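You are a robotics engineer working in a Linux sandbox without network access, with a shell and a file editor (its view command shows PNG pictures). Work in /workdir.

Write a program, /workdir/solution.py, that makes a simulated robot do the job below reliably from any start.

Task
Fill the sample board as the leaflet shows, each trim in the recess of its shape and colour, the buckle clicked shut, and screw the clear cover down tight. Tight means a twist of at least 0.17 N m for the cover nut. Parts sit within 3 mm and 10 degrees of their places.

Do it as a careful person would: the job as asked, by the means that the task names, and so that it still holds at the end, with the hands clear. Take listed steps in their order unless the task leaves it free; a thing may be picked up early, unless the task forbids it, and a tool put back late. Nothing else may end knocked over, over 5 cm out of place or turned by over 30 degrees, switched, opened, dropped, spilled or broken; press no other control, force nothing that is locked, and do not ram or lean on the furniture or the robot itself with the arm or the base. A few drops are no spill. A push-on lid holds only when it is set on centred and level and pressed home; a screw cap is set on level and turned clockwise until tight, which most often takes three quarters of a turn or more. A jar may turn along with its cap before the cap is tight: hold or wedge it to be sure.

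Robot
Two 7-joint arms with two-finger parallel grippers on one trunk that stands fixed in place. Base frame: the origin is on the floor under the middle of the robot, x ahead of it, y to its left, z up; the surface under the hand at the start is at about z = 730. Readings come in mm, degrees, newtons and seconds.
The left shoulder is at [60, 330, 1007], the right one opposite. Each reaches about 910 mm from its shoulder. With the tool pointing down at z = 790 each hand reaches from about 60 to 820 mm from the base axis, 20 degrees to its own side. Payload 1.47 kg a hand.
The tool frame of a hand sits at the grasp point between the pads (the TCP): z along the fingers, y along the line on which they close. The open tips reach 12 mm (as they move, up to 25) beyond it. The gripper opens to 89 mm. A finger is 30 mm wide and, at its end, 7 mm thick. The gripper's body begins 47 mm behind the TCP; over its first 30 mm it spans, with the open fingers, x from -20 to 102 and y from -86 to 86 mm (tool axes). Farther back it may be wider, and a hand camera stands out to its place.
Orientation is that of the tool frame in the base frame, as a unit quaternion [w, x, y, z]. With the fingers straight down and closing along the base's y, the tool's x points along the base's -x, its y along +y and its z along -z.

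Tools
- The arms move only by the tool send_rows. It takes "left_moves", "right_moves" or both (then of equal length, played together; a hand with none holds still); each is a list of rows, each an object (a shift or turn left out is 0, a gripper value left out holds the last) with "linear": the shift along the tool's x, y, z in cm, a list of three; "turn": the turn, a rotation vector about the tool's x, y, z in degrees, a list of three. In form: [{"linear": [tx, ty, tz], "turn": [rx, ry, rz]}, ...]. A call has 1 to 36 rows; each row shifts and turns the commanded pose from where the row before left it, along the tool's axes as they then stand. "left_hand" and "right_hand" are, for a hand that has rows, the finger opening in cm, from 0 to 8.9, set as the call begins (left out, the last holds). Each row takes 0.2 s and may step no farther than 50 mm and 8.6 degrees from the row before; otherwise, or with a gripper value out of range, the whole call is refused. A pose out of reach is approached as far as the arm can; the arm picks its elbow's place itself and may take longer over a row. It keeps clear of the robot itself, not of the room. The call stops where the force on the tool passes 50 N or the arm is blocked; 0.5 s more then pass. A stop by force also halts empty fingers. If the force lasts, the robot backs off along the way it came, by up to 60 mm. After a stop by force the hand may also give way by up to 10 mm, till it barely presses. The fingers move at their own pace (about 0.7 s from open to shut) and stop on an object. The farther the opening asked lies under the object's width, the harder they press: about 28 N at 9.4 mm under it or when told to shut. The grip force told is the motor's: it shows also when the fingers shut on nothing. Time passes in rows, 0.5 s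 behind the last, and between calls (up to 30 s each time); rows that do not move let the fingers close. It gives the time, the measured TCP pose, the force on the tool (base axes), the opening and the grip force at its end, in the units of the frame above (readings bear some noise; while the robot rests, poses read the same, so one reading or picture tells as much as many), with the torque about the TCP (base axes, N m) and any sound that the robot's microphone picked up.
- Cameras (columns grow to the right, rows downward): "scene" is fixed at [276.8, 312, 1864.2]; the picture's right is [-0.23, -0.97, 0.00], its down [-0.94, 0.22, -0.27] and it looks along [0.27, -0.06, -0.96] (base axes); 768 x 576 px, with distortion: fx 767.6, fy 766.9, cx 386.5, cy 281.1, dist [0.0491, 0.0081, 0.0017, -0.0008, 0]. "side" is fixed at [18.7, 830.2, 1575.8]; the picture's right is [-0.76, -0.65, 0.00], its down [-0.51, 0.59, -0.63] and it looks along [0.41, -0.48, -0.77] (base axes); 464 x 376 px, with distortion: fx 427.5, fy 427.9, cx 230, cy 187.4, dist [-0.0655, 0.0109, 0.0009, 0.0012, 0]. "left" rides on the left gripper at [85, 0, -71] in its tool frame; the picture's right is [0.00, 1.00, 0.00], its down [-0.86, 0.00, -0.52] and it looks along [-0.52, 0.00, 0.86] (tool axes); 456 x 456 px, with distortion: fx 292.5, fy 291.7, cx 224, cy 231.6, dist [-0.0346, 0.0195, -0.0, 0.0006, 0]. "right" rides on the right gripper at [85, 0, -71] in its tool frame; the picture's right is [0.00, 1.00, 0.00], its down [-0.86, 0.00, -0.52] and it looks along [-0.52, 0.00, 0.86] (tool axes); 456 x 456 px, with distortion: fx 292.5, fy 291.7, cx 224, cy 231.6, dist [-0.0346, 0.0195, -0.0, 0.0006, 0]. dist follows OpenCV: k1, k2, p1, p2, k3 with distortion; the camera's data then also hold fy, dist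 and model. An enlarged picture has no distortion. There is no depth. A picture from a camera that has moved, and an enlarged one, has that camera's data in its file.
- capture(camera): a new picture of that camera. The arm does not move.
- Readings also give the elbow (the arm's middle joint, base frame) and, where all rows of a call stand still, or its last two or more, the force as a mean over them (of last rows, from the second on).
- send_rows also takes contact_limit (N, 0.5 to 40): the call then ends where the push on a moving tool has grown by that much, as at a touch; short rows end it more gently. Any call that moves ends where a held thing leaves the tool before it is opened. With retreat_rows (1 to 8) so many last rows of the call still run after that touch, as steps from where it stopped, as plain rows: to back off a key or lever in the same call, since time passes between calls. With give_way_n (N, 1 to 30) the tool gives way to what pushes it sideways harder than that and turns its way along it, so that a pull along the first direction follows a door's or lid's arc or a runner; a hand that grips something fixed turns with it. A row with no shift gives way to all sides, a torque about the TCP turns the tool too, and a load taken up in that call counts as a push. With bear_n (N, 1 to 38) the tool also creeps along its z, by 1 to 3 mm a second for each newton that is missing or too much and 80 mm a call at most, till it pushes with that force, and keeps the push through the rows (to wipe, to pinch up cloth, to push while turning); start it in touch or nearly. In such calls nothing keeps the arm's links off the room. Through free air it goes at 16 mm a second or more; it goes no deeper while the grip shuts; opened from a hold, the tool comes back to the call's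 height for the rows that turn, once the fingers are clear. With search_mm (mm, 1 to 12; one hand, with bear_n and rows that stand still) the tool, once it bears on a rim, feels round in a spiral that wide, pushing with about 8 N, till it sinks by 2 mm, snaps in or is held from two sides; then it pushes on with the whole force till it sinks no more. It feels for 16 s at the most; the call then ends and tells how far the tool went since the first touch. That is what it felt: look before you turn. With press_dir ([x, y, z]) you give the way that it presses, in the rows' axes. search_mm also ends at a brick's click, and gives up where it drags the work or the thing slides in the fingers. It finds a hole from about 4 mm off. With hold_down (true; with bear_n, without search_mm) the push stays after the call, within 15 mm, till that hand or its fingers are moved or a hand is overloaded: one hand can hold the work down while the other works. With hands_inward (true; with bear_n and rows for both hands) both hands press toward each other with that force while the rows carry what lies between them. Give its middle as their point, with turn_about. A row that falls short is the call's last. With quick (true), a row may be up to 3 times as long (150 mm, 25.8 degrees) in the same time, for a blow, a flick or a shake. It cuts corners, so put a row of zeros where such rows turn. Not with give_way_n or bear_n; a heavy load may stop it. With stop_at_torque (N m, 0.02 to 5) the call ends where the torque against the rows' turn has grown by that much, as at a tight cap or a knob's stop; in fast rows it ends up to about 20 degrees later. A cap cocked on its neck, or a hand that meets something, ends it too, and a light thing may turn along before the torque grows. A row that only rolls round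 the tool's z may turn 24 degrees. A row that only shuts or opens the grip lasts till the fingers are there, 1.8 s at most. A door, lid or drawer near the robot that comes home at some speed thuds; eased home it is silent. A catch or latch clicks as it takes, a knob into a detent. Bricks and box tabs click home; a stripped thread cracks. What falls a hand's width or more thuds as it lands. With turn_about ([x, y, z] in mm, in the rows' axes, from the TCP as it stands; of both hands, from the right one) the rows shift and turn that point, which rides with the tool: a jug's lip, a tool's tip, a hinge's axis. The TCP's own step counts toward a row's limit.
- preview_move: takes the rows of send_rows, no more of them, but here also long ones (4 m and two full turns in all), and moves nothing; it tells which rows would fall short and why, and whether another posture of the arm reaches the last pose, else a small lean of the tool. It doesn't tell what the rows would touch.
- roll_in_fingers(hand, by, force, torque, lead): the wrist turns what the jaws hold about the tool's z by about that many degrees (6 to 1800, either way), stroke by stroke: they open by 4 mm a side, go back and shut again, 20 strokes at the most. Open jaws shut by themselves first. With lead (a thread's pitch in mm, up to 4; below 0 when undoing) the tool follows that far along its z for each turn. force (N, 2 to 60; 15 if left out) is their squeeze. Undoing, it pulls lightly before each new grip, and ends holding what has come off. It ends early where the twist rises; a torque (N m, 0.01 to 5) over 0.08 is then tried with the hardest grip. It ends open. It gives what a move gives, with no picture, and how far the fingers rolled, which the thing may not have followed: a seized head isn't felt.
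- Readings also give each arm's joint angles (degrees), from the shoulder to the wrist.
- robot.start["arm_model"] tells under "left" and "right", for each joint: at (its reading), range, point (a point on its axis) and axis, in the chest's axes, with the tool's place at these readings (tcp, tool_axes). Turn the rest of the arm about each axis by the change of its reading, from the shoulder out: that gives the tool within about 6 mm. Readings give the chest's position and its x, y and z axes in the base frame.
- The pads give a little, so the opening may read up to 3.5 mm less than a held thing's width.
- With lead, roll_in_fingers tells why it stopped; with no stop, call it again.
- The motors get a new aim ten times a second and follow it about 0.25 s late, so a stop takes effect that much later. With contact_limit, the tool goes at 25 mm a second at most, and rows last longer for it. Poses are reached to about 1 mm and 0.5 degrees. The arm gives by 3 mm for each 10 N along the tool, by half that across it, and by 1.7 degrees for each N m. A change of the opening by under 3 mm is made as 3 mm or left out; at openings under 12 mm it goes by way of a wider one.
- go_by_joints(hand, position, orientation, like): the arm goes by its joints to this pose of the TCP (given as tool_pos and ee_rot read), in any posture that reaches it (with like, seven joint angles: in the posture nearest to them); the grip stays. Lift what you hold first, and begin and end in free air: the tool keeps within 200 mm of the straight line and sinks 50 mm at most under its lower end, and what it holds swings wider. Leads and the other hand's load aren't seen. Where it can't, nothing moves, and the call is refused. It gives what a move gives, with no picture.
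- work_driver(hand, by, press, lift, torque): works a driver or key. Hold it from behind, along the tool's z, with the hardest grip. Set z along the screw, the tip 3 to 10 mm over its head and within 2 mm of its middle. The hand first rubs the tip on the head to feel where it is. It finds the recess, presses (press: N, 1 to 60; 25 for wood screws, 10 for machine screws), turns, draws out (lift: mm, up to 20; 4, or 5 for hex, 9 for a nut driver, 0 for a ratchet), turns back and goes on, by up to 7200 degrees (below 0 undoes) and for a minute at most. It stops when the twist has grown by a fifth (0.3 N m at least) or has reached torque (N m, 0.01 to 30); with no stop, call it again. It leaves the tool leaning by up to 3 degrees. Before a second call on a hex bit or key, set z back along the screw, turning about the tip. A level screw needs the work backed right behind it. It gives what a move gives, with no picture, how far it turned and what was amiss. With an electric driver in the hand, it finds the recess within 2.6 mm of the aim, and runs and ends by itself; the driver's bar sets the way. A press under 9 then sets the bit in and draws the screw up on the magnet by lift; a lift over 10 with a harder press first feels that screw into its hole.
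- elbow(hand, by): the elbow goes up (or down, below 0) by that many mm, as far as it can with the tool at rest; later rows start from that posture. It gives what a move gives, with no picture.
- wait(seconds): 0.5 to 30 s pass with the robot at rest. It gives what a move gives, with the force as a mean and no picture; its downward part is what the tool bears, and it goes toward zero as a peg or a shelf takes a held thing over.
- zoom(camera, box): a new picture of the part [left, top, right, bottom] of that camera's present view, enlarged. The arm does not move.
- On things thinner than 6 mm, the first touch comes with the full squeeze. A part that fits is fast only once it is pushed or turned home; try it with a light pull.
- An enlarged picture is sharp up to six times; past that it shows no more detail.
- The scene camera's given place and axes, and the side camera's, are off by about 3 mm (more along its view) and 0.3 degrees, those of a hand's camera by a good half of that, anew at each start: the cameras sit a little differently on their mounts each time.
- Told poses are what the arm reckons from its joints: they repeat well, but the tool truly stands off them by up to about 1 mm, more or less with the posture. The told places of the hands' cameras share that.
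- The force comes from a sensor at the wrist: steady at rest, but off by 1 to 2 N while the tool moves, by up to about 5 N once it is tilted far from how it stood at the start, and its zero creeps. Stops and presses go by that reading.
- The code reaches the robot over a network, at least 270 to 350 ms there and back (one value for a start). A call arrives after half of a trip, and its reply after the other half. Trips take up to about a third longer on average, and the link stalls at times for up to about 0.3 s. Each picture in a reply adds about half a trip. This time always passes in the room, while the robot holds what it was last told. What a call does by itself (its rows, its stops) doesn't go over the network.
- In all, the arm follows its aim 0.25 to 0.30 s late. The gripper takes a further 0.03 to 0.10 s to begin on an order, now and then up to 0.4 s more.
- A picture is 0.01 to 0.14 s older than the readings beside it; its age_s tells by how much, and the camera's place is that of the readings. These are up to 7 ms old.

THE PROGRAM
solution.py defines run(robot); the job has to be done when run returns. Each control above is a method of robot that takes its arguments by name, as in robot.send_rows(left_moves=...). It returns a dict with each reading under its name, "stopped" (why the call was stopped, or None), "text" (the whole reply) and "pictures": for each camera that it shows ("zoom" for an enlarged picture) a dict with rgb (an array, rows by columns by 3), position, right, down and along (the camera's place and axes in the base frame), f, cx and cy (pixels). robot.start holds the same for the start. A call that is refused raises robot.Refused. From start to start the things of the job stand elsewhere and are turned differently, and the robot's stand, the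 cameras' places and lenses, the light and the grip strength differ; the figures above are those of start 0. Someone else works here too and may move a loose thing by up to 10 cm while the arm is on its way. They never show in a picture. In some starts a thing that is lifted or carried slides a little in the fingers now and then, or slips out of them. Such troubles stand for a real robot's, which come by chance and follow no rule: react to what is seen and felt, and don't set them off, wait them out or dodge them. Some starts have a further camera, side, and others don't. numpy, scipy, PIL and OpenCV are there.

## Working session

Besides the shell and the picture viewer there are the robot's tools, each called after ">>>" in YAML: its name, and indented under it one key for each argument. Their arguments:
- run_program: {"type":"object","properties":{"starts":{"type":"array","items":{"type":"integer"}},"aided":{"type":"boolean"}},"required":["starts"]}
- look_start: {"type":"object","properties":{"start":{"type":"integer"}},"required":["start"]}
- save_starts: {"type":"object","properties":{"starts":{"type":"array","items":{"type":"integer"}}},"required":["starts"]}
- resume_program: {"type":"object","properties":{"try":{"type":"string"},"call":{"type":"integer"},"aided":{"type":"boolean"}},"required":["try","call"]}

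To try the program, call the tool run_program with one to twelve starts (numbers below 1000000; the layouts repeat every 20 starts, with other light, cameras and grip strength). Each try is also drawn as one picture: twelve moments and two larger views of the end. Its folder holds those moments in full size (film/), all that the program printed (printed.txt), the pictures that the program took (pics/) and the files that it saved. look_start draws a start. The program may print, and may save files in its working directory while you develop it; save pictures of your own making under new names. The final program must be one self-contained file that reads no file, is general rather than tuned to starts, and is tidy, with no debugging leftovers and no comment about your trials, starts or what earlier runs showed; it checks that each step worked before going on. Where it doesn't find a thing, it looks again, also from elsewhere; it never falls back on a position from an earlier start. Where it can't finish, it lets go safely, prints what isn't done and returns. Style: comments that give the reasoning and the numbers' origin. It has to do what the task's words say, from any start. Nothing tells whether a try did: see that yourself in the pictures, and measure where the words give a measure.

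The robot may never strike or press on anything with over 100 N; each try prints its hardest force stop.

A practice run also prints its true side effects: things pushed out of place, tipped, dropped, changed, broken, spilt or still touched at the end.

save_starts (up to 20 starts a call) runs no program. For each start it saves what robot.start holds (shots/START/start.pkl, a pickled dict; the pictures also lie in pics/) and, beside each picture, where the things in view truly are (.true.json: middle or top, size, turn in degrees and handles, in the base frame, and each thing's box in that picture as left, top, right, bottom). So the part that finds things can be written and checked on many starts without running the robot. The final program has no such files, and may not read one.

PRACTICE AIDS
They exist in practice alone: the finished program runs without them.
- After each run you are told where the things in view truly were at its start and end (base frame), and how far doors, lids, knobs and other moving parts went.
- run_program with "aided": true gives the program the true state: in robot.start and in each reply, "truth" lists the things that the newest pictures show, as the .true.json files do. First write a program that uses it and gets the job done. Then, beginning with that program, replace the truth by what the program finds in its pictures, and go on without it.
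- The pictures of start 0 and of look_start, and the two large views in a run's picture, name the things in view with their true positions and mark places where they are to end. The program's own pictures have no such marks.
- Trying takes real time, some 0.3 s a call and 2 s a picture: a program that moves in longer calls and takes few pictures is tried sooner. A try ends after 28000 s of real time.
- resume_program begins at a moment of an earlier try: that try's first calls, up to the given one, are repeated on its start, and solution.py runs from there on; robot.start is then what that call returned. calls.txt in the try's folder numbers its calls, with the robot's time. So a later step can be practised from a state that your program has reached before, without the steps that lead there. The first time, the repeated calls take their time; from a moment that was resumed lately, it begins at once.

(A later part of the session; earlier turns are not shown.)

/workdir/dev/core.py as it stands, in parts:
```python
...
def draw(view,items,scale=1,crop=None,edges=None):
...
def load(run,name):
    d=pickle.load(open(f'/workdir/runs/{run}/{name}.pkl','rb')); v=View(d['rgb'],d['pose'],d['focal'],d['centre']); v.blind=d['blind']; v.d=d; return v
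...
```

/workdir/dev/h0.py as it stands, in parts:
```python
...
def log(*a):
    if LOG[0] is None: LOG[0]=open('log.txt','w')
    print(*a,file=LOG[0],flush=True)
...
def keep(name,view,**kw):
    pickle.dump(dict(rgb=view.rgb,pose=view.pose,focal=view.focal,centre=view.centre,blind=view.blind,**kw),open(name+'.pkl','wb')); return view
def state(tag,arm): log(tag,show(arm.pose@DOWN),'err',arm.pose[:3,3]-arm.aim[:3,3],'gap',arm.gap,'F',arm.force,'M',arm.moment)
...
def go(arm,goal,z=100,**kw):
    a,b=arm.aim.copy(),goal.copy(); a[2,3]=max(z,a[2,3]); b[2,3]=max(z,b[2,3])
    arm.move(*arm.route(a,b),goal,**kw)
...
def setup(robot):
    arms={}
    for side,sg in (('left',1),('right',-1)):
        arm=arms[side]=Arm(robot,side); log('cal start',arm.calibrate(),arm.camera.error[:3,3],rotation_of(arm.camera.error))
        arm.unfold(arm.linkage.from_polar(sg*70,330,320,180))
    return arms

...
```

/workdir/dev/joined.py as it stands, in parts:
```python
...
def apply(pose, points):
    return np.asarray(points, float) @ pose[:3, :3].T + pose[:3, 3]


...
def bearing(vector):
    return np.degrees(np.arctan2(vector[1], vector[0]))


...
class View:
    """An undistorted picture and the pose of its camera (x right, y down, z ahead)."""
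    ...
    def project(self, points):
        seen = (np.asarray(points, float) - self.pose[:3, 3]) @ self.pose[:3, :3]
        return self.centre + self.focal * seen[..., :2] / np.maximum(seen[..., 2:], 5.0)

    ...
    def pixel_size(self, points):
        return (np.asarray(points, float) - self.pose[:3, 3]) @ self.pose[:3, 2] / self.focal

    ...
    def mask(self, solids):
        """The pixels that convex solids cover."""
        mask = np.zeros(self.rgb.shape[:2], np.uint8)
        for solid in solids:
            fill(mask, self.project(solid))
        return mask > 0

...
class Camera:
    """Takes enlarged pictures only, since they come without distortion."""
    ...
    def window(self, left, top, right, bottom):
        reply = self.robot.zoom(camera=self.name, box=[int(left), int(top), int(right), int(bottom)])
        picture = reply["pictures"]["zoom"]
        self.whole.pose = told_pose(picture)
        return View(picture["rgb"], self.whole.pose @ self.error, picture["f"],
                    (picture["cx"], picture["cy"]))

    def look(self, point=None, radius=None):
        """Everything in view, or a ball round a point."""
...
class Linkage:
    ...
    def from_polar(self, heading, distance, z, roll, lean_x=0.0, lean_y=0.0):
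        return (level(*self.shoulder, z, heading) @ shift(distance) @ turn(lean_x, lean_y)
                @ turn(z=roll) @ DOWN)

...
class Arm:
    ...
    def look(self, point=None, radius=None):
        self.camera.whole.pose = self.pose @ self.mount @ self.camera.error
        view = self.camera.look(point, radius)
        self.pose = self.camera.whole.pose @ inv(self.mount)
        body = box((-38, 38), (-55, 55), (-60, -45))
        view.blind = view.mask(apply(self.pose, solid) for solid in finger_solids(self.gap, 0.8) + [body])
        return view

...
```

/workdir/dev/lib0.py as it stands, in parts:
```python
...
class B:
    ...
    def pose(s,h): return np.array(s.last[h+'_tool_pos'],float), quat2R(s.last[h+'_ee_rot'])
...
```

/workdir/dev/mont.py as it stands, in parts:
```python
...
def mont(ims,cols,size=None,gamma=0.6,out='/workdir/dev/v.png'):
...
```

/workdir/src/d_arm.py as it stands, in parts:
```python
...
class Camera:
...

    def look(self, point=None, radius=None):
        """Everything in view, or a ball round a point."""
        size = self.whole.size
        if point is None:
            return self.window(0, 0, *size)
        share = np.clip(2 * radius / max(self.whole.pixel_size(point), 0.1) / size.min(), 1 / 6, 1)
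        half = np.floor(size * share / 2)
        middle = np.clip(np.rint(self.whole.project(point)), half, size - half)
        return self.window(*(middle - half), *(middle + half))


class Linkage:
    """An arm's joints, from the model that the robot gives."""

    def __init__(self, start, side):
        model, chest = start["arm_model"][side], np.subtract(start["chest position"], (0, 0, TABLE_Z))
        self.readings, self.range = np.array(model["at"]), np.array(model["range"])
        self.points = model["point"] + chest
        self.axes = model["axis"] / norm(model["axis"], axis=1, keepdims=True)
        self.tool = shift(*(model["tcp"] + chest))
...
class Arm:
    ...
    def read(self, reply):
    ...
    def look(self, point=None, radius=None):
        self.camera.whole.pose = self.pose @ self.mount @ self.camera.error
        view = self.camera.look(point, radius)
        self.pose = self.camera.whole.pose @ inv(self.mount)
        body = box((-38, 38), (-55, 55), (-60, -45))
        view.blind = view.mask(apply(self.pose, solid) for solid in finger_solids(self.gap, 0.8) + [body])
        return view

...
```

```bash
cd /workdir && cat dev/build.sh dev/h0.py dev/core.py dev/see.py dev/mont.py dev/tr.py
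```

```text
#!/bin/bash
# usage: build.sh [dev harness files...]
cd /workdir; cat src/*.py "$@" > solution.py; python3 -m py_compile solution.py && wc -l solution.py; rm -rf __pycache__

# ---- dev harness
import pickle, time, os, traceback
np.set_printoptions(precision=2,suppress=True,linewidth=200)
LOG=[None]
def log(*a):
    if LOG[0] is None: LOG[0]=open('log.txt','w')
    print(*a,file=LOG[0],flush=True)
def show(pose): return f'{pose[:3,3]} yaw {wrap(yaw_of(pose)):.1f} tilt {tilt_of(pose):.1f}'
def keep(name,view,**kw):
    pickle.dump(dict(rgb=view.rgb,pose=view.pose,focal=view.focal,centre=view.centre,blind=view.blind,**kw),open(name+'.pkl','wb')); return view
def state(tag,arm): log(tag,show(arm.pose@DOWN),'err',arm.pose[:3,3]-arm.aim[:3,3],'gap',arm.gap,'F',arm.force,'M',arm.moment)
def words(arm): return ' | '.join(l for l in arm.text.splitlines() if not l.startswith(('left_','right_','chest','left joints allow','right joints allow')))
def go(arm,goal,z=100,**kw):
    a,b=arm.aim.copy(),goal.copy(); a[2,3]=max(z,a[2,3]); b[2,3]=max(z,b[2,3])
    arm.move(*arm.route(a,b),goal,**kw)
def run(robot):
    try: experiment(robot)
    except Exception: log(traceback.format_exc())
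    print(' '*3000)
def best_fit(views,shape,pose,freedom=ON_FLOOR,spread=3,**kw):
    return max((refine(views,shape,shift(x,y)@pose,freedom,**kw) for x in (0,-spread,spread) for y in (0,-spread,spread)),key=lambda f:f.support)
def pick(arm,shape,pose,flip,floor,name,squeeze=10,dx=0):
    w=shape.widths[0]; G=shift(dx,0,shape.free+tip_reach(w-1))@turn(z=flip)@DOWN
    go(arm,shift(z=45)@pose@G,110,gap=w+12)
    v=keep(name+'_hover',arm.look(apply(pose,shape.middle),shape.radius+10),tool=arm.pose); f=best_fit([v],shape,pose,(10,10,.7,0,0,20)); log('fit',name,show(f.pose),f.support)
    P=f.pose; arm.move(shift(z=15)@P@G); ok=arm.move(P@G,pace=4,contact_limit=6); state(f'down {ok}',arm); v=keep(name+'_pre',arm.look(apply(P,shape.middle),shape.radius+6),tool=arm.pose); f=best_fit([v],shape,P,(3,3,.5,0,0,5),1,reach=1.); P=f.pose; log('pre',show(P),f.support)
    arm.grip(max(w-squeeze,0)); held=inv(arm.pose)@P
    arm.move(shift(z=30)@arm.aim)
    return inhand(arm,shape,held,name+'_lift')
def inhand(arm,shape,held,name):
    P=arm.pose@held; v=keep(name,arm.look(apply(P,shape.middle),shape.radius+6),tool=arm.pose,held=held)
    v.blind[:]=False; f=max((refine([v],shape,arm.pose@shift(x)@held,(3,1,.05,.5,.3,3),1.,arm.pose[:3,:3]) for x in (0,-1,1)),key=lambda f:f.support); new=inv(arm.pose)@f.pose
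    log('inhand',name,held[:3,3],'->',new[:3,3],rotation_of(new@inv(held)),round(f.support,2)); return new
def track(arm,B,seat,hide,name,rad=70):
    v=arm.look(apply(B@seat,(0,0,3)),rad)
    for sh,P in hide: v.blind|=cv2.dilate(v.mask(apply(P,s) for s in sh.solids).astype(np.uint8),disc(5))>0
    keep(name,v,tool=arm.pose,B=B); f=best_fit([v],BOARD,B,(3,3,.15,0,0,1),reach=1.5,edges=recess_edges); log('track',(f.pose@seat)[:3,3]-(B@seat)[:3,3],show(f.pose),round(f.support,2)); return f.pose
def setup(robot):
    arms={}
    for side,sg in (('left',1),('right',-1)):
        arm=arms[side]=Arm(robot,side); log('cal start',arm.calibrate(),arm.camera.error[:3,3],rotation_of(arm.camera.error))
        arm.unfold(arm.linkage.from_polar(sg*70,330,320,180))
    return arms

def place(arm,B,t,held,n):
    sh=t.shape
    go(arm,shift(z=23)@B@t.seat@inv(held),100)
    held=inhand(arm,sh,held,n+'_over'); B=track(arm,B,t.seat,[(sh,arm.pose@held)],n+'_track')
    goal=B@t.seat@inv(held)
    for k in (0,.9,-.9):
        goal=B@t.seat@inv(held)@shift(k); arm.move(shift(z=6)@goal); ok=arm.move(shift(z=-2)@goal,pace=1,contact_limit=3); at=(inv(B@t.seat)@arm.pose@held)[:3,3]; log(ok,'part at',at)
        if at[2]<1.2: break
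    arm.grip(sh.widths[0]+7); arm.move(shift(z=40)@arm.aim)
    v=keep(n+'_done',arm.look(apply(B@t.seat,sh.middle),45),B=B); f=refine([v],sh,B@t.seat,(3,3,1,5,5,5)); log('result',show(inv(B@t.seat)@f.pose),f.support)
    return B,f.pose
def save(arm,**kw): pickle.dump(dict(error=arm.camera.error,aim=arm.aim,**kw),open('st.pkl','wb'))
def restore(robot,run,start=0,side='left'):
    now=robot.start; robot.start=pickle.load(open(f'/workdir/shots/{start}/start.pkl','rb')); arm=Arm(robot,side); d=pickle.load(open(f'/workdir/runs/{run}/st.pkl','rb'))
    arm.read(robot.wait(seconds=.5)); arm.aim=d['aim']; arm.camera.error=d['error']; return arm,d
import glob,sys,pickle,json,time
sys.path.insert(0,'/workdir/dev')
exec(compile(''.join(open(f).read() for f in sorted(glob.glob('/workdir/src/*.py'))),'/workdir/dev/joined.py','exec'))
open('/workdir/dev/joined.py','w').write(''.join(open(f).read() for f in sorted(glob.glob('/workdir/src/*.py'))))
from mont import mont
np.set_printoptions(precision=2,suppress=True,linewidth=200)
def draw(view,items,scale=1,crop=None,edges=None):
    im=(255*(view.rgb/255.)**.6).astype(np.uint8)[:,:,::-1]; o=np.zeros(2)
    if crop is not None:
        c=view.project(crop[0]); r=int(crop[1]/view.pixel_size(crop[0])); o=np.rint(c)-r
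        im=cv2.getRectSubPix(np.ascontiguousarray(im),(2*r+1,2*r+1),tuple(np.rint(c))); scale=crop[2]/(2*r+1)
    im=cv2.resize(im,None,fx=scale,fy=scale,interpolation=cv2.INTER_CUBIC if scale>1 else cv2.INTER_AREA)
    for shape,pose in items:
        p,n=(edges or visible_edges)(view,shape,pose)
        for u in (view.project(apply(pose,p))-o+.5)*scale-.5:
            if abs(u).max()<1e4: cv2.circle(im,tuple(np.rint(u*16).astype(int)),14,(0,0,255),-1,cv2.LINE_AA,4)
    return im
def show(pose): return f'{pose[:3,3]} yaw {wrap(yaw_of(pose)):.1f} tilt {tilt_of(pose):.1f}'
def oldview(run,name):
    pic=list(pickle.load(open(f'/workdir/runs/{run}/{name}.pkl','rb'))['pictures'].values())[0]
    D0=np.load('/workdir/dev/ba.npy')[:6]+np.array([0,.517,-.856,0,0,0])*5.8
    T=shift(*(pic['position']-[0,0,730])); T[:3,:3]=Rotation.from_matrix(np.array([pic['right'],pic['down'],pic['along']]).T).as_matrix()
    return View(pic['rgb'],T@shift(*D0[:3])@turn(*D0[3:]),pic['f'],(pic['cx'],pic['cy']))
def load(run,name):
    d=pickle.load(open(f'/workdir/runs/{run}/{name}.pkl','rb')); v=View(d['rgb'],d['pose'],d['focal'],d['centre']); v.blind=d['blind']; v.d=d; return v
def blinded(view,im):
    c,_=cv2.findContours(cv2.resize(view.blind.astype(np.uint8),im.shape[1::-1],interpolation=cv2.INTER_NEAREST),cv2.RETR_LIST,cv2.CHAIN_APPROX_SIMPLE)
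    return cv2.drawContours(np.ascontiguousarray(im),c,-1,(0,255,255),1)
from core import *
import os
R=sorted(glob.glob('/workdir/runs/*'))[-1] if not os.path.isdir('/workdir/runs/'+sys.argv[1]) else '/workdir/runs/'+sys.argv.pop(1)
ims=[draw(load(os.path.basename(R),n),[]) for n in sys.argv[1:] if os.path.exists(f'{R}/{n}.pkl')]
mont(ims,min(5,len(ims)),340,1)
import sys, cv2, numpy as np
def mont(ims,cols,size=None,gamma=0.6,out='/workdir/dev/v.png'):
    o=[]
    for im in ims:
        if isinstance(im,str): im=cv2.imread(im)
        if im.ndim==2: im=cv2.cvtColor(im,cv2.COLOR_GRAY2BGR)
        if size: im=cv2.resize(im,(size,int(size*im.shape[0]/im.shape[1])),interpolation=cv2.INTER_AREA if size<im.shape[1] else cv2.INTER_CUBIC)
        o.append((255*(im/255.)**gamma).astype(np.uint8))
    h=max(i.shape[0] for i in o); w=max(i.shape[1] for i in o)
    rows=-(-len(o)//cols)
    M=np.zeros((rows*h,cols*w,3),np.uint8)
    for k,i in enumerate(o): M[k//cols*h:k//cols*h+i.shape[0],k%cols*w:k%cols*w+i.shape[1]]=i
    cv2.imwrite(out,M)
if __name__=='__main__':
    mont(sys.argv[3:],int(sys.argv[1]),int(sys.argv[2]) or None)
import json,glob,pickle
def truth(i):
    out={}
    for f in glob.glob(f'/workdir/shots/{i}/pics/*.true.json'):
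        for t in json.load(open(f))['things']:
            out[(t['name'],tuple(t.get('centre',t.get('top',[]))))]=t
    return list(out.values())
if __name__=='__main__':
    import collections
    names=collections.Counter()
    for i in range(20):
        s=pickle.load(open(f'/workdir/shots/{i}/start.pkl','rb'))
        T=truth(i)
        for t in T: names[(t['name'],tuple(t['size']))]+=1
        print(i, s['left_tool_pos'], s['right_tool_pos'], s['chest position'], [ (t['centre'],t['yaw']) for t in T if t['name'] in('board cover','wide ladder buckle')], s['pictures']['scene']['position'], s['pictures']['left']['rgb'].shape, s['pictures']['left']['f'], list(s['pictures']))
    print(names)
```

```bash
cd /workdir && cat dev/e_buckle.py dev/e_cover.py dev/e1.py
```

```text
def experiment(robot):
    arm=setup(robot)['left']; B=level(515,300,0,-90)
    go(arm,shift(z=150)@B@turn(z=-90)@DOWN)
    v=keep('board',arm.look()); f=refine([v],BOARD,B,(10,10,.1,0,0,5),3,edges=recess_edges); B=f.pose; log('board',show(B),f.support)
    t={t.name:t for t in trims()}['buckle socket']
    held=pick(arm,SOCKET,level(396,-77,0,-79),0,0,'socket')
    B,S=place(arm,B,t,held,'socket')
    held=pick(arm,PLUG,level(633.85,-69,12.3,-88.6),0,0,'plug',dx=20)
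    front=S@shift(19.85+22.8+3,0,3.2); front=level(*front[:2,3],16,yaw_of(S))
    go(arm,shift(z=15)@front@inv(held),100)
    held=inhand(arm,PLUG,held,'plug_over')
    v=keep('both',arm.look(apply(S,(35,0,5)),60)); f=refine([v],SOCKET,S,(3,3,.2,0,0,5)); S=f.pose; log('socket',show(S),f.support)
    front=S@shift(19.85+22.8+3,0,3.2); front=level(*front[:2,3],16,yaw_of(S))
    arm.move(shift(z=4)@front@inv(held)); ok=arm.move(shift(z=-3)@front@inv(held),pace=1,contact_limit=2); log(ok,'touch',show(inv(S)@arm.pose@held))
    arm.move(shift(z=1)@arm.aim); log(show(inv(S)@arm.pose@held))
    ok=arm.move(arm.aim@shift(23.5),pace=2,contact_limit=2); log(ok,(inv(S)@arm.pose@held)[:3,3],arm.force)
    for k in range(3):
        ok=arm.move(arm.aim@shift(1),pace=2,contact_limit=15); log(ok,(inv(S)@arm.pose@held)[:3,3],arm.force,arm.moment,words(arm))
    arm.grip(40); arm.move(shift(z=40)@arm.aim)
    def measure(n):
        v=keep(n,arm.look(apply(S,(12,0,5)),50)); a=best_fit([v],SOCKET,S,(3,3,.3,0,3,5)); v.blind|=v.mask(apply(a.pose,s) for s in SOCKET.solids); b=best_fit([v],PLUG,a.pose@shift(19,0,3.3),(5,3,.3,0,0,5)); log(n,show(a.pose),a.support,'plug',show(inv(a.pose)@b.pose),b.support); return a.pose,b.pose
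    S,P=measure('started')
    L=(inv(S)@P)[0,3]+22.8+19.85; S0=level(*S[:2,3],13,yaw_of(S))
    at=lambda g: S0@shift(-19.85+g/2,0,3+2+tip_reach(g))@turn(z=-90)@DOWN
    arm.move(shift(z=30)@at(L),gap=L+8); ok=arm.move(at(L),pace=3,contact_limit=5); state(f'astride {ok}',arm)
    save(arm,B=B,S=S)
    for g in (L+2,L-2,L-6,L-12):
        arm.move(at(max(min(g,L),58.5)),gap=g); state(f'squeeze {g}',arm); log(words(arm)); keep(f'sq{int(round(L-g))}',arm.look(apply(S,(12,0,5)),50))
    arm.grip(68); arm.move(shift(z=40)@arm.aim); measure('shut')
    # cover
    C=level(539,604,0,3)
    for k,yaw in enumerate((90,180,270)):
        go(arm,shift(z=140)@C@turn(z=yaw)@DOWN,gap=89); keep(f'cover{k}',arm.look(),tool=arm.pose)
        for j,p in enumerate(((137,96,3),(-137,-96,3),(0,0,12))):
            v=arm.look(apply(C,p),25)
            if v.shows(apply(C,p)): keep(f'cover{k}_{j}',v,tool=arm.pose)
    save(arm,B=B,S=S)
def tiles(arm):
    w,h=arm.camera.whole.size; V=[]
    for a,b in itertools.product((0,.5),(0,.35)):
        v=arm.camera.window(a*w,b*h,(a+.5)*w,(b+.5)*h); v.blind=v.mask(apply(arm.pose,s) for s in finger_solids(arm.gap,1.5)+[box((-38, 38), (-55, 55), (-60, -45))]); V.append(v)
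    return V
def experiment(robot):
    arm=setup(robot)['left']; B=level(514.3,299.5,0,-90.1); F=[]
    for yaw in (0,180):
        go(arm,shift(z=190)@B@turn(z=yaw)@DOWN); f=refine(tiles(arm),BOARD,B,(5,5,1,0,0,3)); F.append(f.pose); log(show(f.pose),f.support)
    B=between(*F,.5); d=arm.pose[:3,:3].T@(B[:3,3]-F[1][:3,3]); w=np.degrees(np.cross((0,0,1),d)/(190-15-8)); log(w)
    arm.camera.error=inv(arm.mount)@shift(z=8)@turn(*w)@shift(z=-8)@arm.mount@arm.camera.error
    C=level(539,604,0,3); G=shift(z=KNOB.free+24.8)@turn(z=180)@DOWN
    go(arm,shift(z=160)@C@G); f=refine(tiles(arm),COVER,C,(5,5,1,0,0,3)); C=f.pose; log('cover',show(C),yaw_of(C),f.support)
    arm.move(shift(z=25)@C@G,gap=40); arm.move(C@G,pace=4,contact_limit=5)
    f=refine([keep('knob',arm.look(apply(C,(0,0,18)),25))],KNOB,C,(3,3,.3,0,0,0)); log('knob',show(f.pose),f.support)
    arm.grip(0); held=inv(arm.pose)@C; state('grip',arm); log(arm.text)
    def fit(n,held):
        V=tiles(arm); keep(n,arm.look(),tool=arm.pose,held=held); f=refine(V,COVER,arm.pose@held,(.3,.3,.3,1,3,3),2,arm.pose[:3,:3]); new=inv(arm.pose)@f.pose; log(n,new[:3,3],rotation_of(new@inv(held)),f.support); return new
    fit('gripped',held); arm.move(shift(z=70)@arm.aim,pace=10); state('lift',arm); held=fit('lifted',held)
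    goal=B@shift(z=POST_TOP)@inv(held)
    go(arm,shift(z=22)@goal,100,pace=25); state('over',arm); held=fit('over',held); goal=B@shift(z=POST_TOP)@inv(held)
    arm.move(shift(z=16)@goal); ok=arm.move(shift(z=-2)@goal,pace=1,contact_limit=3); log(ok,show(inv(B)@arm.pose@held)); state('set',arm)
    arm.grip(40); arm.move(shift(z=140)@arm.aim); V=tiles(arm); keep('done',arm.look()); f=refine(V,COVER,B@shift(z=POST_TOP),ANY_WAY); log('result',show(inv(B)@f.pose),f.support)
    held=pick(arm,NUT,level(370.6,275.4,0,180),0,0,'nut')
    S=B@shift(*STUDS[1]); goal=level(*S[:2,3],STUD_TOP,180)@inv(held); go(arm,shift(z=22)@goal,115)
    held=inhand(arm,NUT,held,'nut_over'); v=arm.look(apply(S,(0,0,45)),30); v.blind|=v.mask(apply(arm.pose@held,s) for s in NUT.solids); keep('stud',v,S=S)
    f=best_fit([v],Shape(STUD.solids,[lathe((r,44)) for r in (3.9,5.9)]),S,(3,3,.3,0,0,0),1,reach=1.); log('stud',f.pose[:3,3]-S[:3,3],f.support); S=f.pose
    goal=level(*S[:2,3],STUD_TOP,180)@inv(held); arm.move(shift(z=3)@goal); ok=arm.move(shift(z=-12)@goal,pace=1,contact_limit=3); log(ok,show(inv(S)@arm.pose@held)); state('on',arm)
    save(arm,B=B,S=S,held=held); keep('on',arm.look(apply(S,(0,0,52)),25))
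    for k in range(4):
        r=arm.read(robot.roll_in_fingers(hand='left',by=1080,lead=1,torque=.25)); log(words(arm),show(inv(S)@arm.pose@held),r['stopped'],[k for k in r if not k.startswith(('left','right'))]); state('rolled',arm); keep(f'roll{k}',arm.look(apply(S,(0,0,52)),25))
def experiment(robot):
    arm,d=restore(robot,'012_start0'); S,held=d['S'],d['held']; arm.aim=arm.pose; home=arm.pose
    def back(dz=0):
        arm.grip(32); arm.move(*arm.route(arm.aim,shift(z=dz)@home))
    back()
    for step in (2,8,20):
        for lim in (.02,.04,.06):
            ok=arm.send([arm.aim@turn(z=j*step) for j in range(1,70//step+2)],stop_at_torque=lim); log('free',step,lim,ok); arm.move(*arm.route(arm.aim,home))
    for step,dz in ((2,0),(8,0),(20,0),(8,-2),(8,4)):
        for lim in (.2,.24,.28,.32,.38,.45):
            back(dz); arm.grip(0); a=yaw_of(arm.pose)
            ok=arm.send([arm.aim@turn(z=j*step) for j in range(1,70//step+2)],stop_at_torque=lim); log(step,dz,lim,'slipped' if ok else 'reached',round(wrap(a-yaw_of(arm.pose))),arm.moment[2],arm.gap,'heard' in arm.text)
            if ok: break
    back(); arm.grip(0); o=[]
    for k in range(24): arm.send([arm.aim@turn(z=2.5)]); o.append((arm.moment[2],arm.gap))
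    log(np.array(o).T)
```

```bash
cd /workdir && python3 dev/mont.py 2 900 shots/0/pics/*scene.png shots/6/pics/*scene.png shots/7/pics/*scene.png shots/13/pics/*scene.png; ls shots/0/pics; cat shots/0/pics/*scene.true.json | head -c 1500; cat runs/016_start0/log.txt
```

```text
000_left.json
000_left.png
000_left.true.json
000_right.json
000_right.png
000_right.true.json
000_scene.json
000_scene.png
000_scene.true.json
000_side.json
000_side.png
000_side.true.json
{"time_s": 0.0, "things": [{"name": "sample rope lock", "centre": [346.0, 138.0, 736.0], "size": [42.0, 37.0, 11.0], "yaw": -75.0, "tilt": 0, "foot_top_z": [730.0, 741.0], "box": [474, 406, 506, 436]}, {"name": "sample rope lock", "centre": [406.0, 9.0, 736.0], "size": [42.0, 37.0, 11.0], "yaw": 149.0, "tilt": 0, "foot_top_z": [730.0, 741.0], "box": [550, 347, 578, 376]}, {"name": "sample rope lock", "centre": [334.0, 34.0, 736.0], "size": [42.0, 37.0, 11.0], "yaw": -130.0, "tilt": 0, "foot_top_z": [730.0, 741.0], "box": [547, 397, 579, 427]}, {"name": "sample rope lock", "centre": [524.0, -184.0, 736.0], "size": [42.0, 37.0, 11.0], "yaw": 56.0, "tilt": 0, "foot_top_z": [730.0, 741.0], "box": [648, 245, 677, 272]}, {"name": "sample rope lock", "centre": [738.0, 49.0, 736.0], "size": [42.0, 37.0, 11.0], "yaw": 119.0, "tilt": 0, "foot_top_z": [730.0, 741.0], "box": [466, 152, 495, 180]}, {"name": "narrow ladder buckle", "centre": [508.0, -7.0, 753.0], "size": [28.0, 33.0, 8.0], "yaw": -88.0, "tilt": 0, "foot_top_z": [749.0, 757.0], "box": [546, 278, 570, 303]}, {"name": "medium ladder buckle", "centre": [510.0, -67.0, 753.0], "size": [33.0, 36.0, 8.0], "yaw": -88.0, "tilt": 0, "foot_top_z": [749.0, 757.0], "box": [582, 267, 610, 294]}, {"name": "wide ladder buckle", "centre": [506.0, 68.0, 753.0], "size": [46.0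, 43.0, 8.0], "yaw": -88.0, "tilt": 0, "foot_top_z": [749.0, 757.0], "box": [491, 286, 528, 320]}, {"name": "narrow strap ring", "centre": [571.0, 79.0, 752.0], "size": [free 2 0.02 True
free 2 0.04 True
free 2 0.06 True
free 8 0.02 False
free 8 0.04 True
free 8 0.06 True
free 20 0.02 False
free 20 0.04 True
free 20 0.06 True
2 0 0.2 reached 6 -0.1 21.3 False
2 0 0.24 reached 12 -0.04 21.7 False
2 0 0.28 slipped 72 0.04 21.3 False
8 0 0.2 reached 16 -0.06 21.7 False
8 0 0.24 reached 16 -0.06 21.7 False
8 0 0.28 slipped 72 0.04 21.3 False
20 0 0.2 reached 22 -0.02 21.7 False
20 0 0.24 reached 23 -0.04 21.7 False
20 0 0.28 slipped 80 0.19 21.7 False
8 -2 0.2 reached 17 -0.08 21.3 False
8 -2 0.24 reached 19 -0.05 21.7 False
8 -2 0.28 slipped 72 0.06 21.7 False
8 4 0.2 reached 19 -0.02 21.7 False
8 4 0.24 reached 18 -0.03 21.7 False
8 4 0.28 reached 21 -0.05 21.7 False
8 4 0.32 slipped 72 0.0 21.7 False
[[ 0.13  0.1   0.09  0.05  0.03  0.11  0.18  0.24  0.25  0.21  0.2   0.18  0.13  0.09  0.09  0.07  0.03  0.08  0.11  0.02  0.23  0.21  0.2   0.17]
 [22.   22.   22.   21.7  21.7  21.3  21.3  21.7  21.7  21.7  22.   22.   22.   22.   22.   21.7  21.7  21.3  21.3  21.7  21.7  21.7  22.   22.  ]]
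```

View /workdir/dev/v.png

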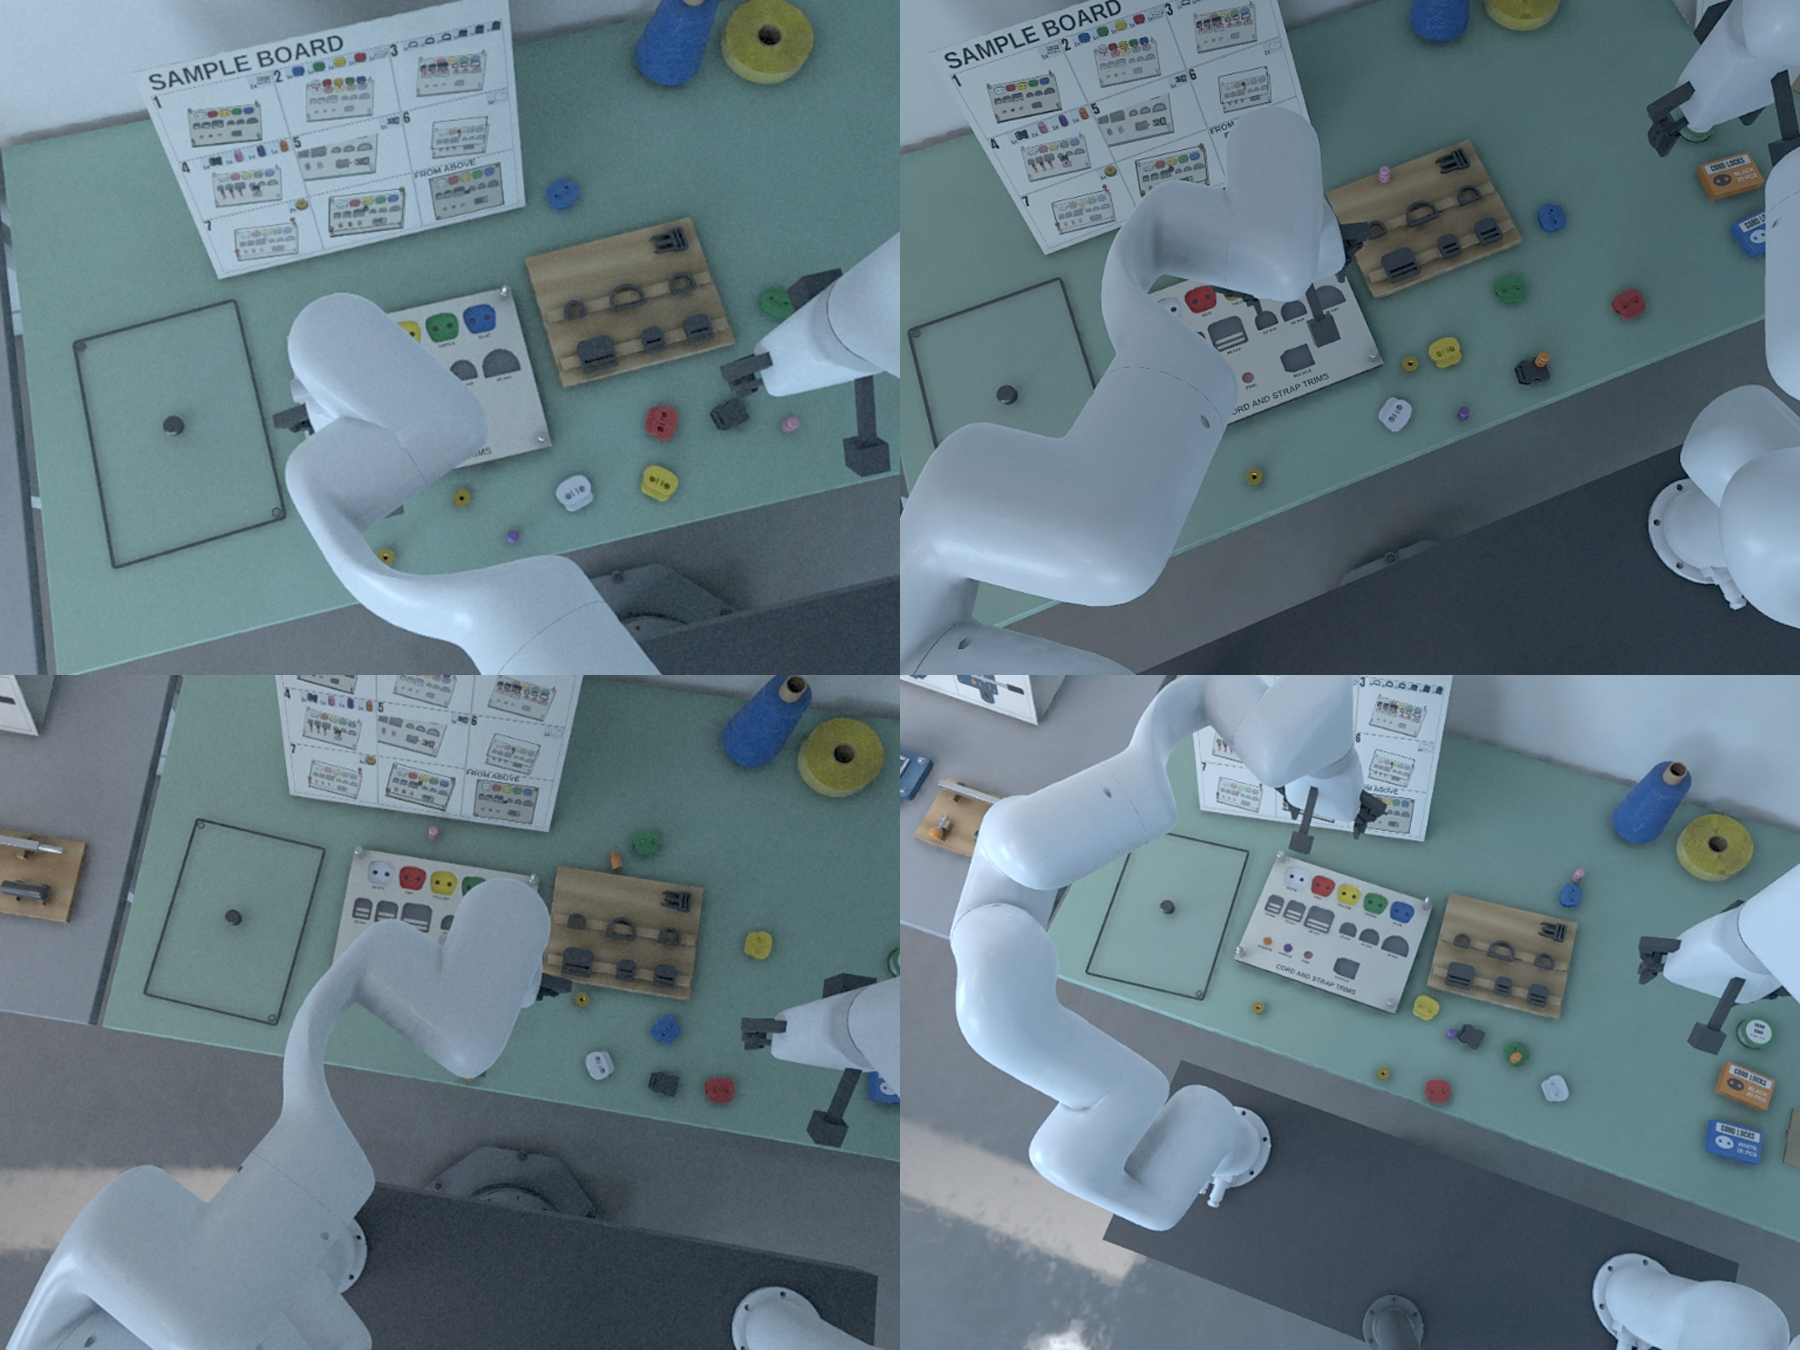

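```bash
cd /workdir && cat > dev/e1.py <<'EOF'
def experiment(robot):
    T={}
    def note(r):
        for t in r.get('truth',[]) if isinstance(r.get('truth',[]),list) else r['truth'].get('things',[]): T[(t['name'],tuple(t.get('centre',t.get('top',[]))))]=t
    z0=robot.zoom
    class R:
        start=robot.start
        def __getattr__(s,k): return getattr(robot,k)
        def zoom(s,**kw): r=z0(**kw); note(r); return r
    rb=R(); note(robot.start)
    arms=setup(rb); cam=Camera(rb,'scene'); w,h=cam.whole.size; t=time.time()
    for k,(a,b) in enumerate(itertools.product(range(3),range(3))):
        v=keep(f'scene{k}',cam.window(a*w/3,b*h/3,(a+1)*w/3,(b+1)*h/3)); log(v.size,v.focal,v.centre,v.pose[:3,2],cam.whole.focal,cam.whole.centre)
    log(time.time()-t)
    for side,sg in (('left',1),('right',-1)):
        arm=arms[side]; home=arm.aim
        for k,hd in enumerate((0,-30)):
            go(arm,arm.linkage.from_polar(sg*hd,450,280,90 if sg<0 else 270),280); state(side,arm); keep(f'{side}{k}',arm.look(),tool=arm.pose)
        go(arm,home,280)
    pickle.dump(list(T.values()),open('truth.pkl','wb')); log(len(T))
EOF
dev/build.sh dev/h0.py dev/e1.py
```

```text
723 solution.py
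```

>>> run_program:
  starts: [20]
  aided: true

```text
start 20: the program ran to its end; ended at 50 s after 25 calls; force stops 0; side effects: none; picture: runs/017_start20/film.png
truly, at the start (base frame, mm): sample rope lock middle [346.0, 138.0, 736.0], turned -75.0 degrees; sample rope lock middle [406.0, 9.0, 736.0], turned 149.0 degrees; sample rope lock middle [334.0, 34.0, 736.0], turned -130.0 degrees; sample rope lock middle [524.0, -184.0, 736.0], turned 56.0 degrees; sample rope lock middle [738.0, 49.0, 736.0], turned 119.0 degrees; narrow ladder buckle middle [508.0, -7.0, 753.0], turned -88.0 degrees; medium ladder buckle middle [510.0, -67.0, 753.0], turned -88.0 degrees; wide ladder buckle middle [506.0, 68.0, 753.0], turned -88.0 degrees; narrow strap ring middle [571.0, 80.0, 752.0], turned -88.0 degrees; medium strap ring middle [575.0, -65.0, 752.0], turned -88.0 degrees; wide strap ring middle [573.0, 10.0, 752.0], turned -88.0 degrees; barrel toggle middle [443.0, -93.0, 743.0], turned -92.0 degrees; barrel toggle middle [312.0, 226.0, 743.0], turned 136.0 degrees; barrel toggle middle [367.0, -145.0, 743.0], turned 98.0 degrees; buckle socket middle [396.0, -76.0, 737.0], turned 11.0 degrees; board cover middle [539.0, 604.0, 743.0], turned 3.0 degrees
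truly, at the end (base frame, mm): sample rope lock middle [346.0, 138.0, 736.0], turned -75.0 degrees; sample rope lock middle [406.0, 9.0, 736.0], turned 149.0 degrees; sample rope lock middle [334.0, 34.0, 736.0], turned -130.0 degrees; sample rope lock middle [524.0, -184.0, 736.0], turned 56.0 degrees; sample rope lock middle [738.0, 49.0, 736.0], turned 119.0 degrees; narrow ladder buckle middle [508.0, -7.0, 753.0], turned -88.0 degrees; medium ladder buckle middle [510.0, -67.0, 753.0], turned -88.0 degrees; wide ladder buckle middle [506.0, 68.0, 753.0], turned -88.0 degrees; narrow strap ring middle [571.0, 80.0, 752.0], turned -88.0 degrees; medium strap ring middle [575.0, -65.0, 752.0], turned -88.0 degrees; wide strap ring middle [573.0, 10.0, 752.0], turned -88.0 degrees; barrel toggle middle [443.0, -93.0, 743.0], turned -92.0 degrees; barrel toggle middle [312.0, 226.0, 743.0], turned 136.0 degrees; barrel toggle middle [367.0, -145.0, 743.0], turned 98.0 degrees; buckle socket middle [396.0, -76.0, 737.0], turned 11.0 degrees; board cover middle [539.0, 604.0, 743.0], turned 3.0 degrees
```

```bash
cd /workdir && cat runs/017_start20/log.txt; cd dev; python3 - <<'EOF'
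from core import *
mont([draw(load('017_start20',n),[]) for n in [f'scene{k}' for k in (0,3,6)]+['left0']+[f'scene{k}' for k in (1,4,7)]+['left1']+[f'scene{k}' for k in (2,5,8)]+['right0']],4,400,1)
print(load('017_start20','left0').size)
EOF
```

```text
cal start 0.9836895571579657 [-0.88 -0.85  0.89] [0.   0.   0.17]
cal start 0.9967415909048374 [-0.26  1.2   0.08] [ 0.   -0.   -0.04]
[768 576] 2293.4 [1152.6  841.7] [ 0.24  0.09 -0.97] 761.5 [386.5 281.1]
[768 576] 2288.5 [1152.   267.7] [ 0.24  0.09 -0.97] 761.5 [386.5 281.1]
[768 576] 2299.3 [1153.4 -305.4] [ 0.24  0.09 -0.97] 761.5 [386.5 281.1]
[768 576] 2288.2 [391.2 842.4] [ 0.24  0.09 -0.97] 761.5 [386.5 281.1]
[768 576] 2284.6 [391.3 267.4] [ 0.24  0.09 -0.97] 761.5 [386.5 281.1]
[768 576] 2291.2 [ 391.2 -306.3] [ 0.24  0.09 -0.97] 761.5 [386.5 281.1]
[768 576] 2293.4 [-371.9  842.2] [ 0.24  0.09 -0.97] 761.5 [386.5 281.1]
[768 576] 2287.5 [-370.7  267.5] [ 0.24  0.09 -0.97] 761.5 [386.5 281.1]
[768 576] 2300.3 [-373.  -306.3] [ 0.24  0.09 -0.97] 761.5 [386.5 281.1]
5.805705547332764
left [510.1 329.8 280. ] yaw -90.1 tilt 0.2 err [ 0.06 -0.03  0.  ] gap 88.9 F [-0.2  0.   0.1] M [-0.01 -0.03  0.  ]
left [450.1 105.1 279.9] yaw -119.9 tilt 0.3 err [ 0.15  0.06 -0.03] gap 88.9 F [-0.2 -0.3  0. ] M [ 0.04 -0.02 -0.01]
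right [ 510.  -329.8  279.9] yaw 90.1 tilt 0.2 err [ 0.03  0.09 -0.03] gap 88.9 F [-0.6 -0.2 -0.3] M [ 0.04 -0.09  0.  ]
right [ 450.1 -105.2  279.7] yaw 119.8 tilt 0.1 err [ 0.15 -0.03 -0.09] gap 88.9 F [-0.3 -0.1 -0.6] M [ 0.02 -0.04  0.01]
16
[456 456]
```

View /workdir/dev/v.png

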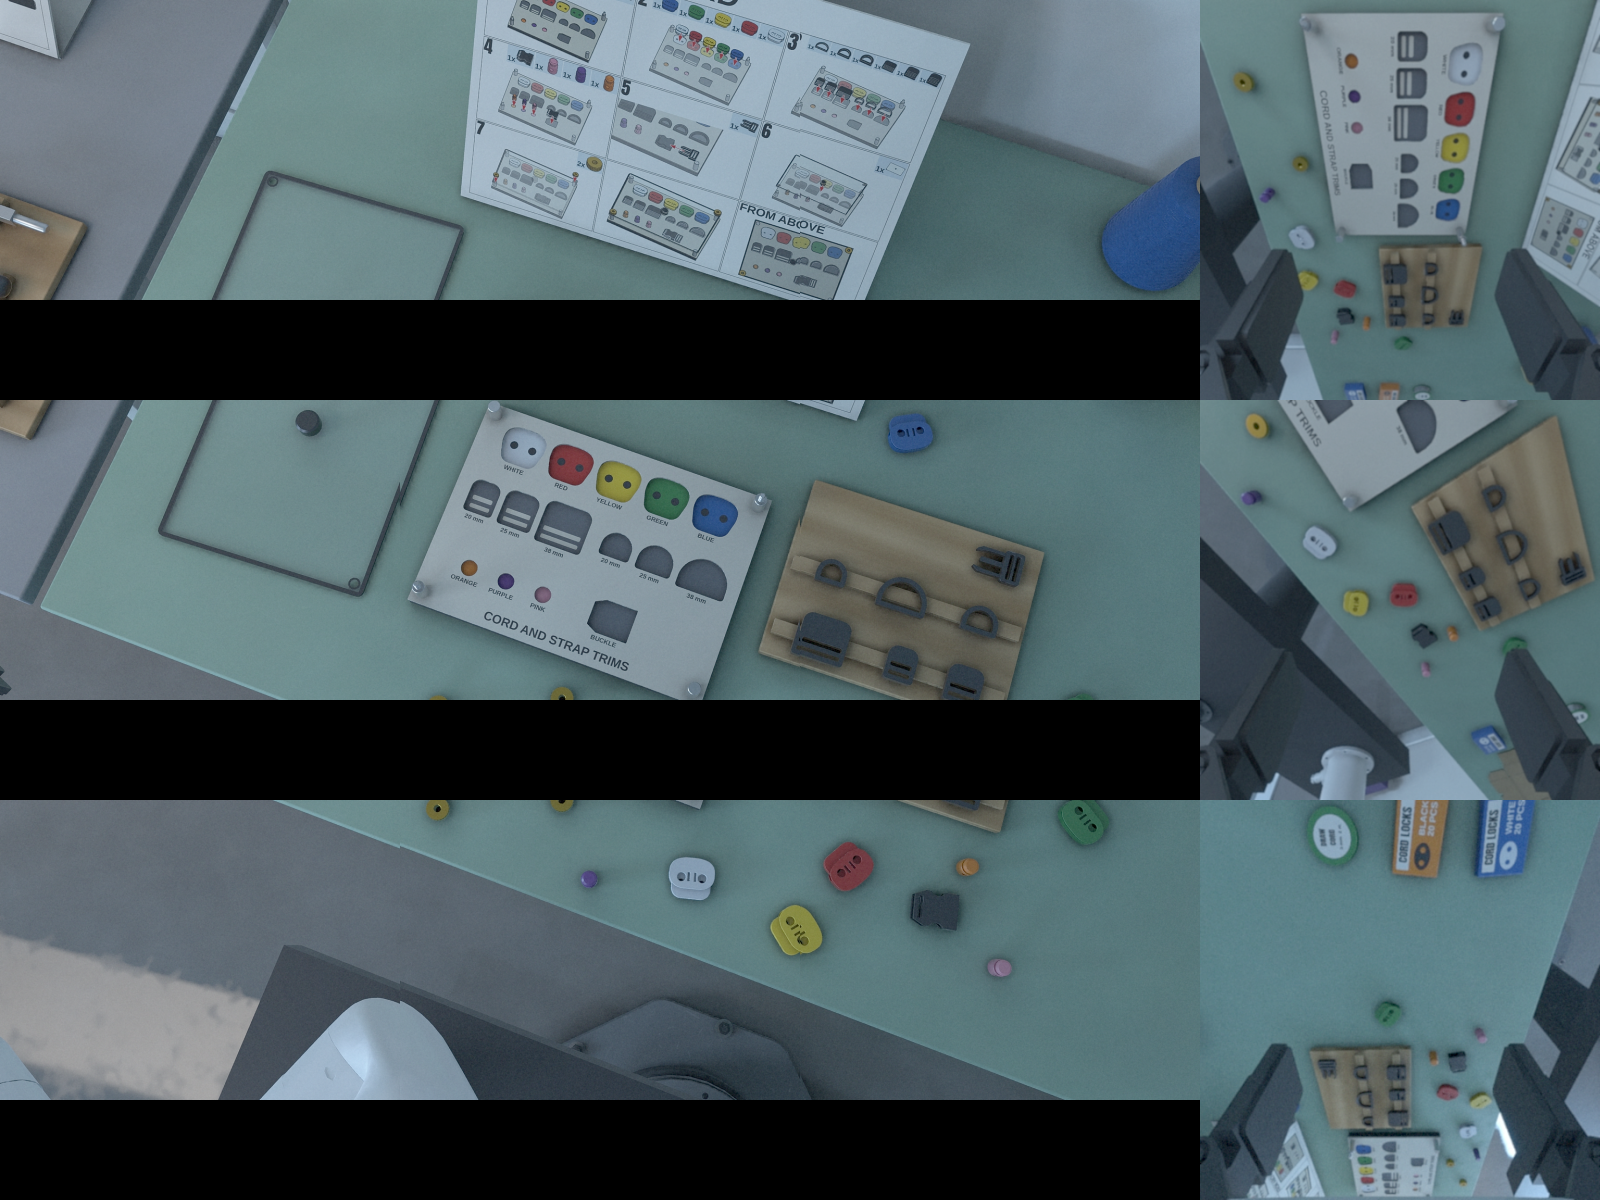

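```bash
cd /workdir && python3 - <<'EOF'
import re
p='src/d_arm.py'; s=open(p).read()
old=s[s.index('    def look(self, point=None, radius=None):\n        """Everything'):s.index('class Linkage')]
new='''    def look(self, point, radius):
        """A picture of the ball round a point."""
        size = self.whole.size
        share = np.clip(2 * radius / max(self.whole.pixel_size(point), 0.1) / size.min(), 1 / 6, 1)
        half = np.floor(size * share / 2)
        middle = np.clip(np.rint(self.whole.project(point)), half, size - half)
        return self.window(*(middle - half), *(middle + half))

    def overview(self, times):
        """Everything in view, pieced together from times x times overlapping pictures."""
        size, focal, centre = self.whole.size, self.whole.focal * times, self.whole.centre * times
        rgb = np.zeros((*size[::-1] * times, 3), np.uint8)
        for place in np.array(list(np.ndindex(times, times))):
            tile = self.window(*np.maximum(place * size / times - 2, 0),
                               *np.minimum((place + 1) * size / times + 2, size))
            scale = focal / tile.focal
            cv2.warpAffine(tile.rgb, np.c_[scale * np.eye(2), centre - scale * tile.centre],
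                           rgb.shape[1::-1], rgb, borderMode=cv2.BORDER_TRANSPARENT)
        view = View(rgb, tile.pose, focal, centre)
        view.blind = ~rgb.any(2)
        return view


'''
s=s.replace(old,new)
s=s.replace('''        view = self.camera.look(point, radius)
''','''        view = self.camera.overview(2) if point is None else self.camera.look(point, radius)
''').replace("view.blind = view.mask(apply(self.pose, solid)","view.blind |= view.mask(apply(self.pose, solid)")
open(p,'w').write(s)
EOF
cat > dev/e1.py <<'EOF'
def experiment(robot):
    T={}
    def note(r):
        for t in r.get('truth',[]) if isinstance(r.get('truth',[]),list) else r['truth'].get('things',[]): T[(t['name'],tuple(t.get('centre',t.get('top',[]))))]=t
    z0=robot.zoom
    class R:
        start=robot.start
        def __getattr__(s,k): return getattr(robot,k)
        def zoom(s,**kw): r=z0(**kw); note(r); return r
    rb=R(); note(robot.start)
    arms=setup(rb); cam=Camera(rb,'scene'); keep('scene',cam.overview(3))
    for side,sg in (('left',1),('right',-1)):
        arm=arms[side]; home=arm.aim
        go(arm,arm.linkage.from_polar(-sg*20,480,250,90 if sg<0 else 270),280); state(side,arm); keep(f'{side}0',arm.look(),tool=arm.pose)
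        for k,t in enumerate(T.values()):
            p=np.array(t['centre'])-(0,0,730); d=[norm(p[:2]-a.linkage.shoulder) for a in arms.values()]
            if 'toggle' in t['name'] and (d[0]<d[1])==(sg>0) and min(d)<700:
                for j,roll in enumerate((90,20) if sg<0 else (270,340)):
                    go(arm,arm.linkage.from_polar(bearing(p[:2]-arm.linkage.shoulder),min(d),85,roll),120); keep(f'toggle{k}_{j}',arm.look(p,45),tool=arm.pose,truth=t,side=side)
        go(arm,home,280)
    pickle.dump(list(T.values()),open('truth.pkl','wb')); log(len(T))
EOF
dev/build.sh dev/h0.py dev/e1.py
```

```text
736 solution.py
```

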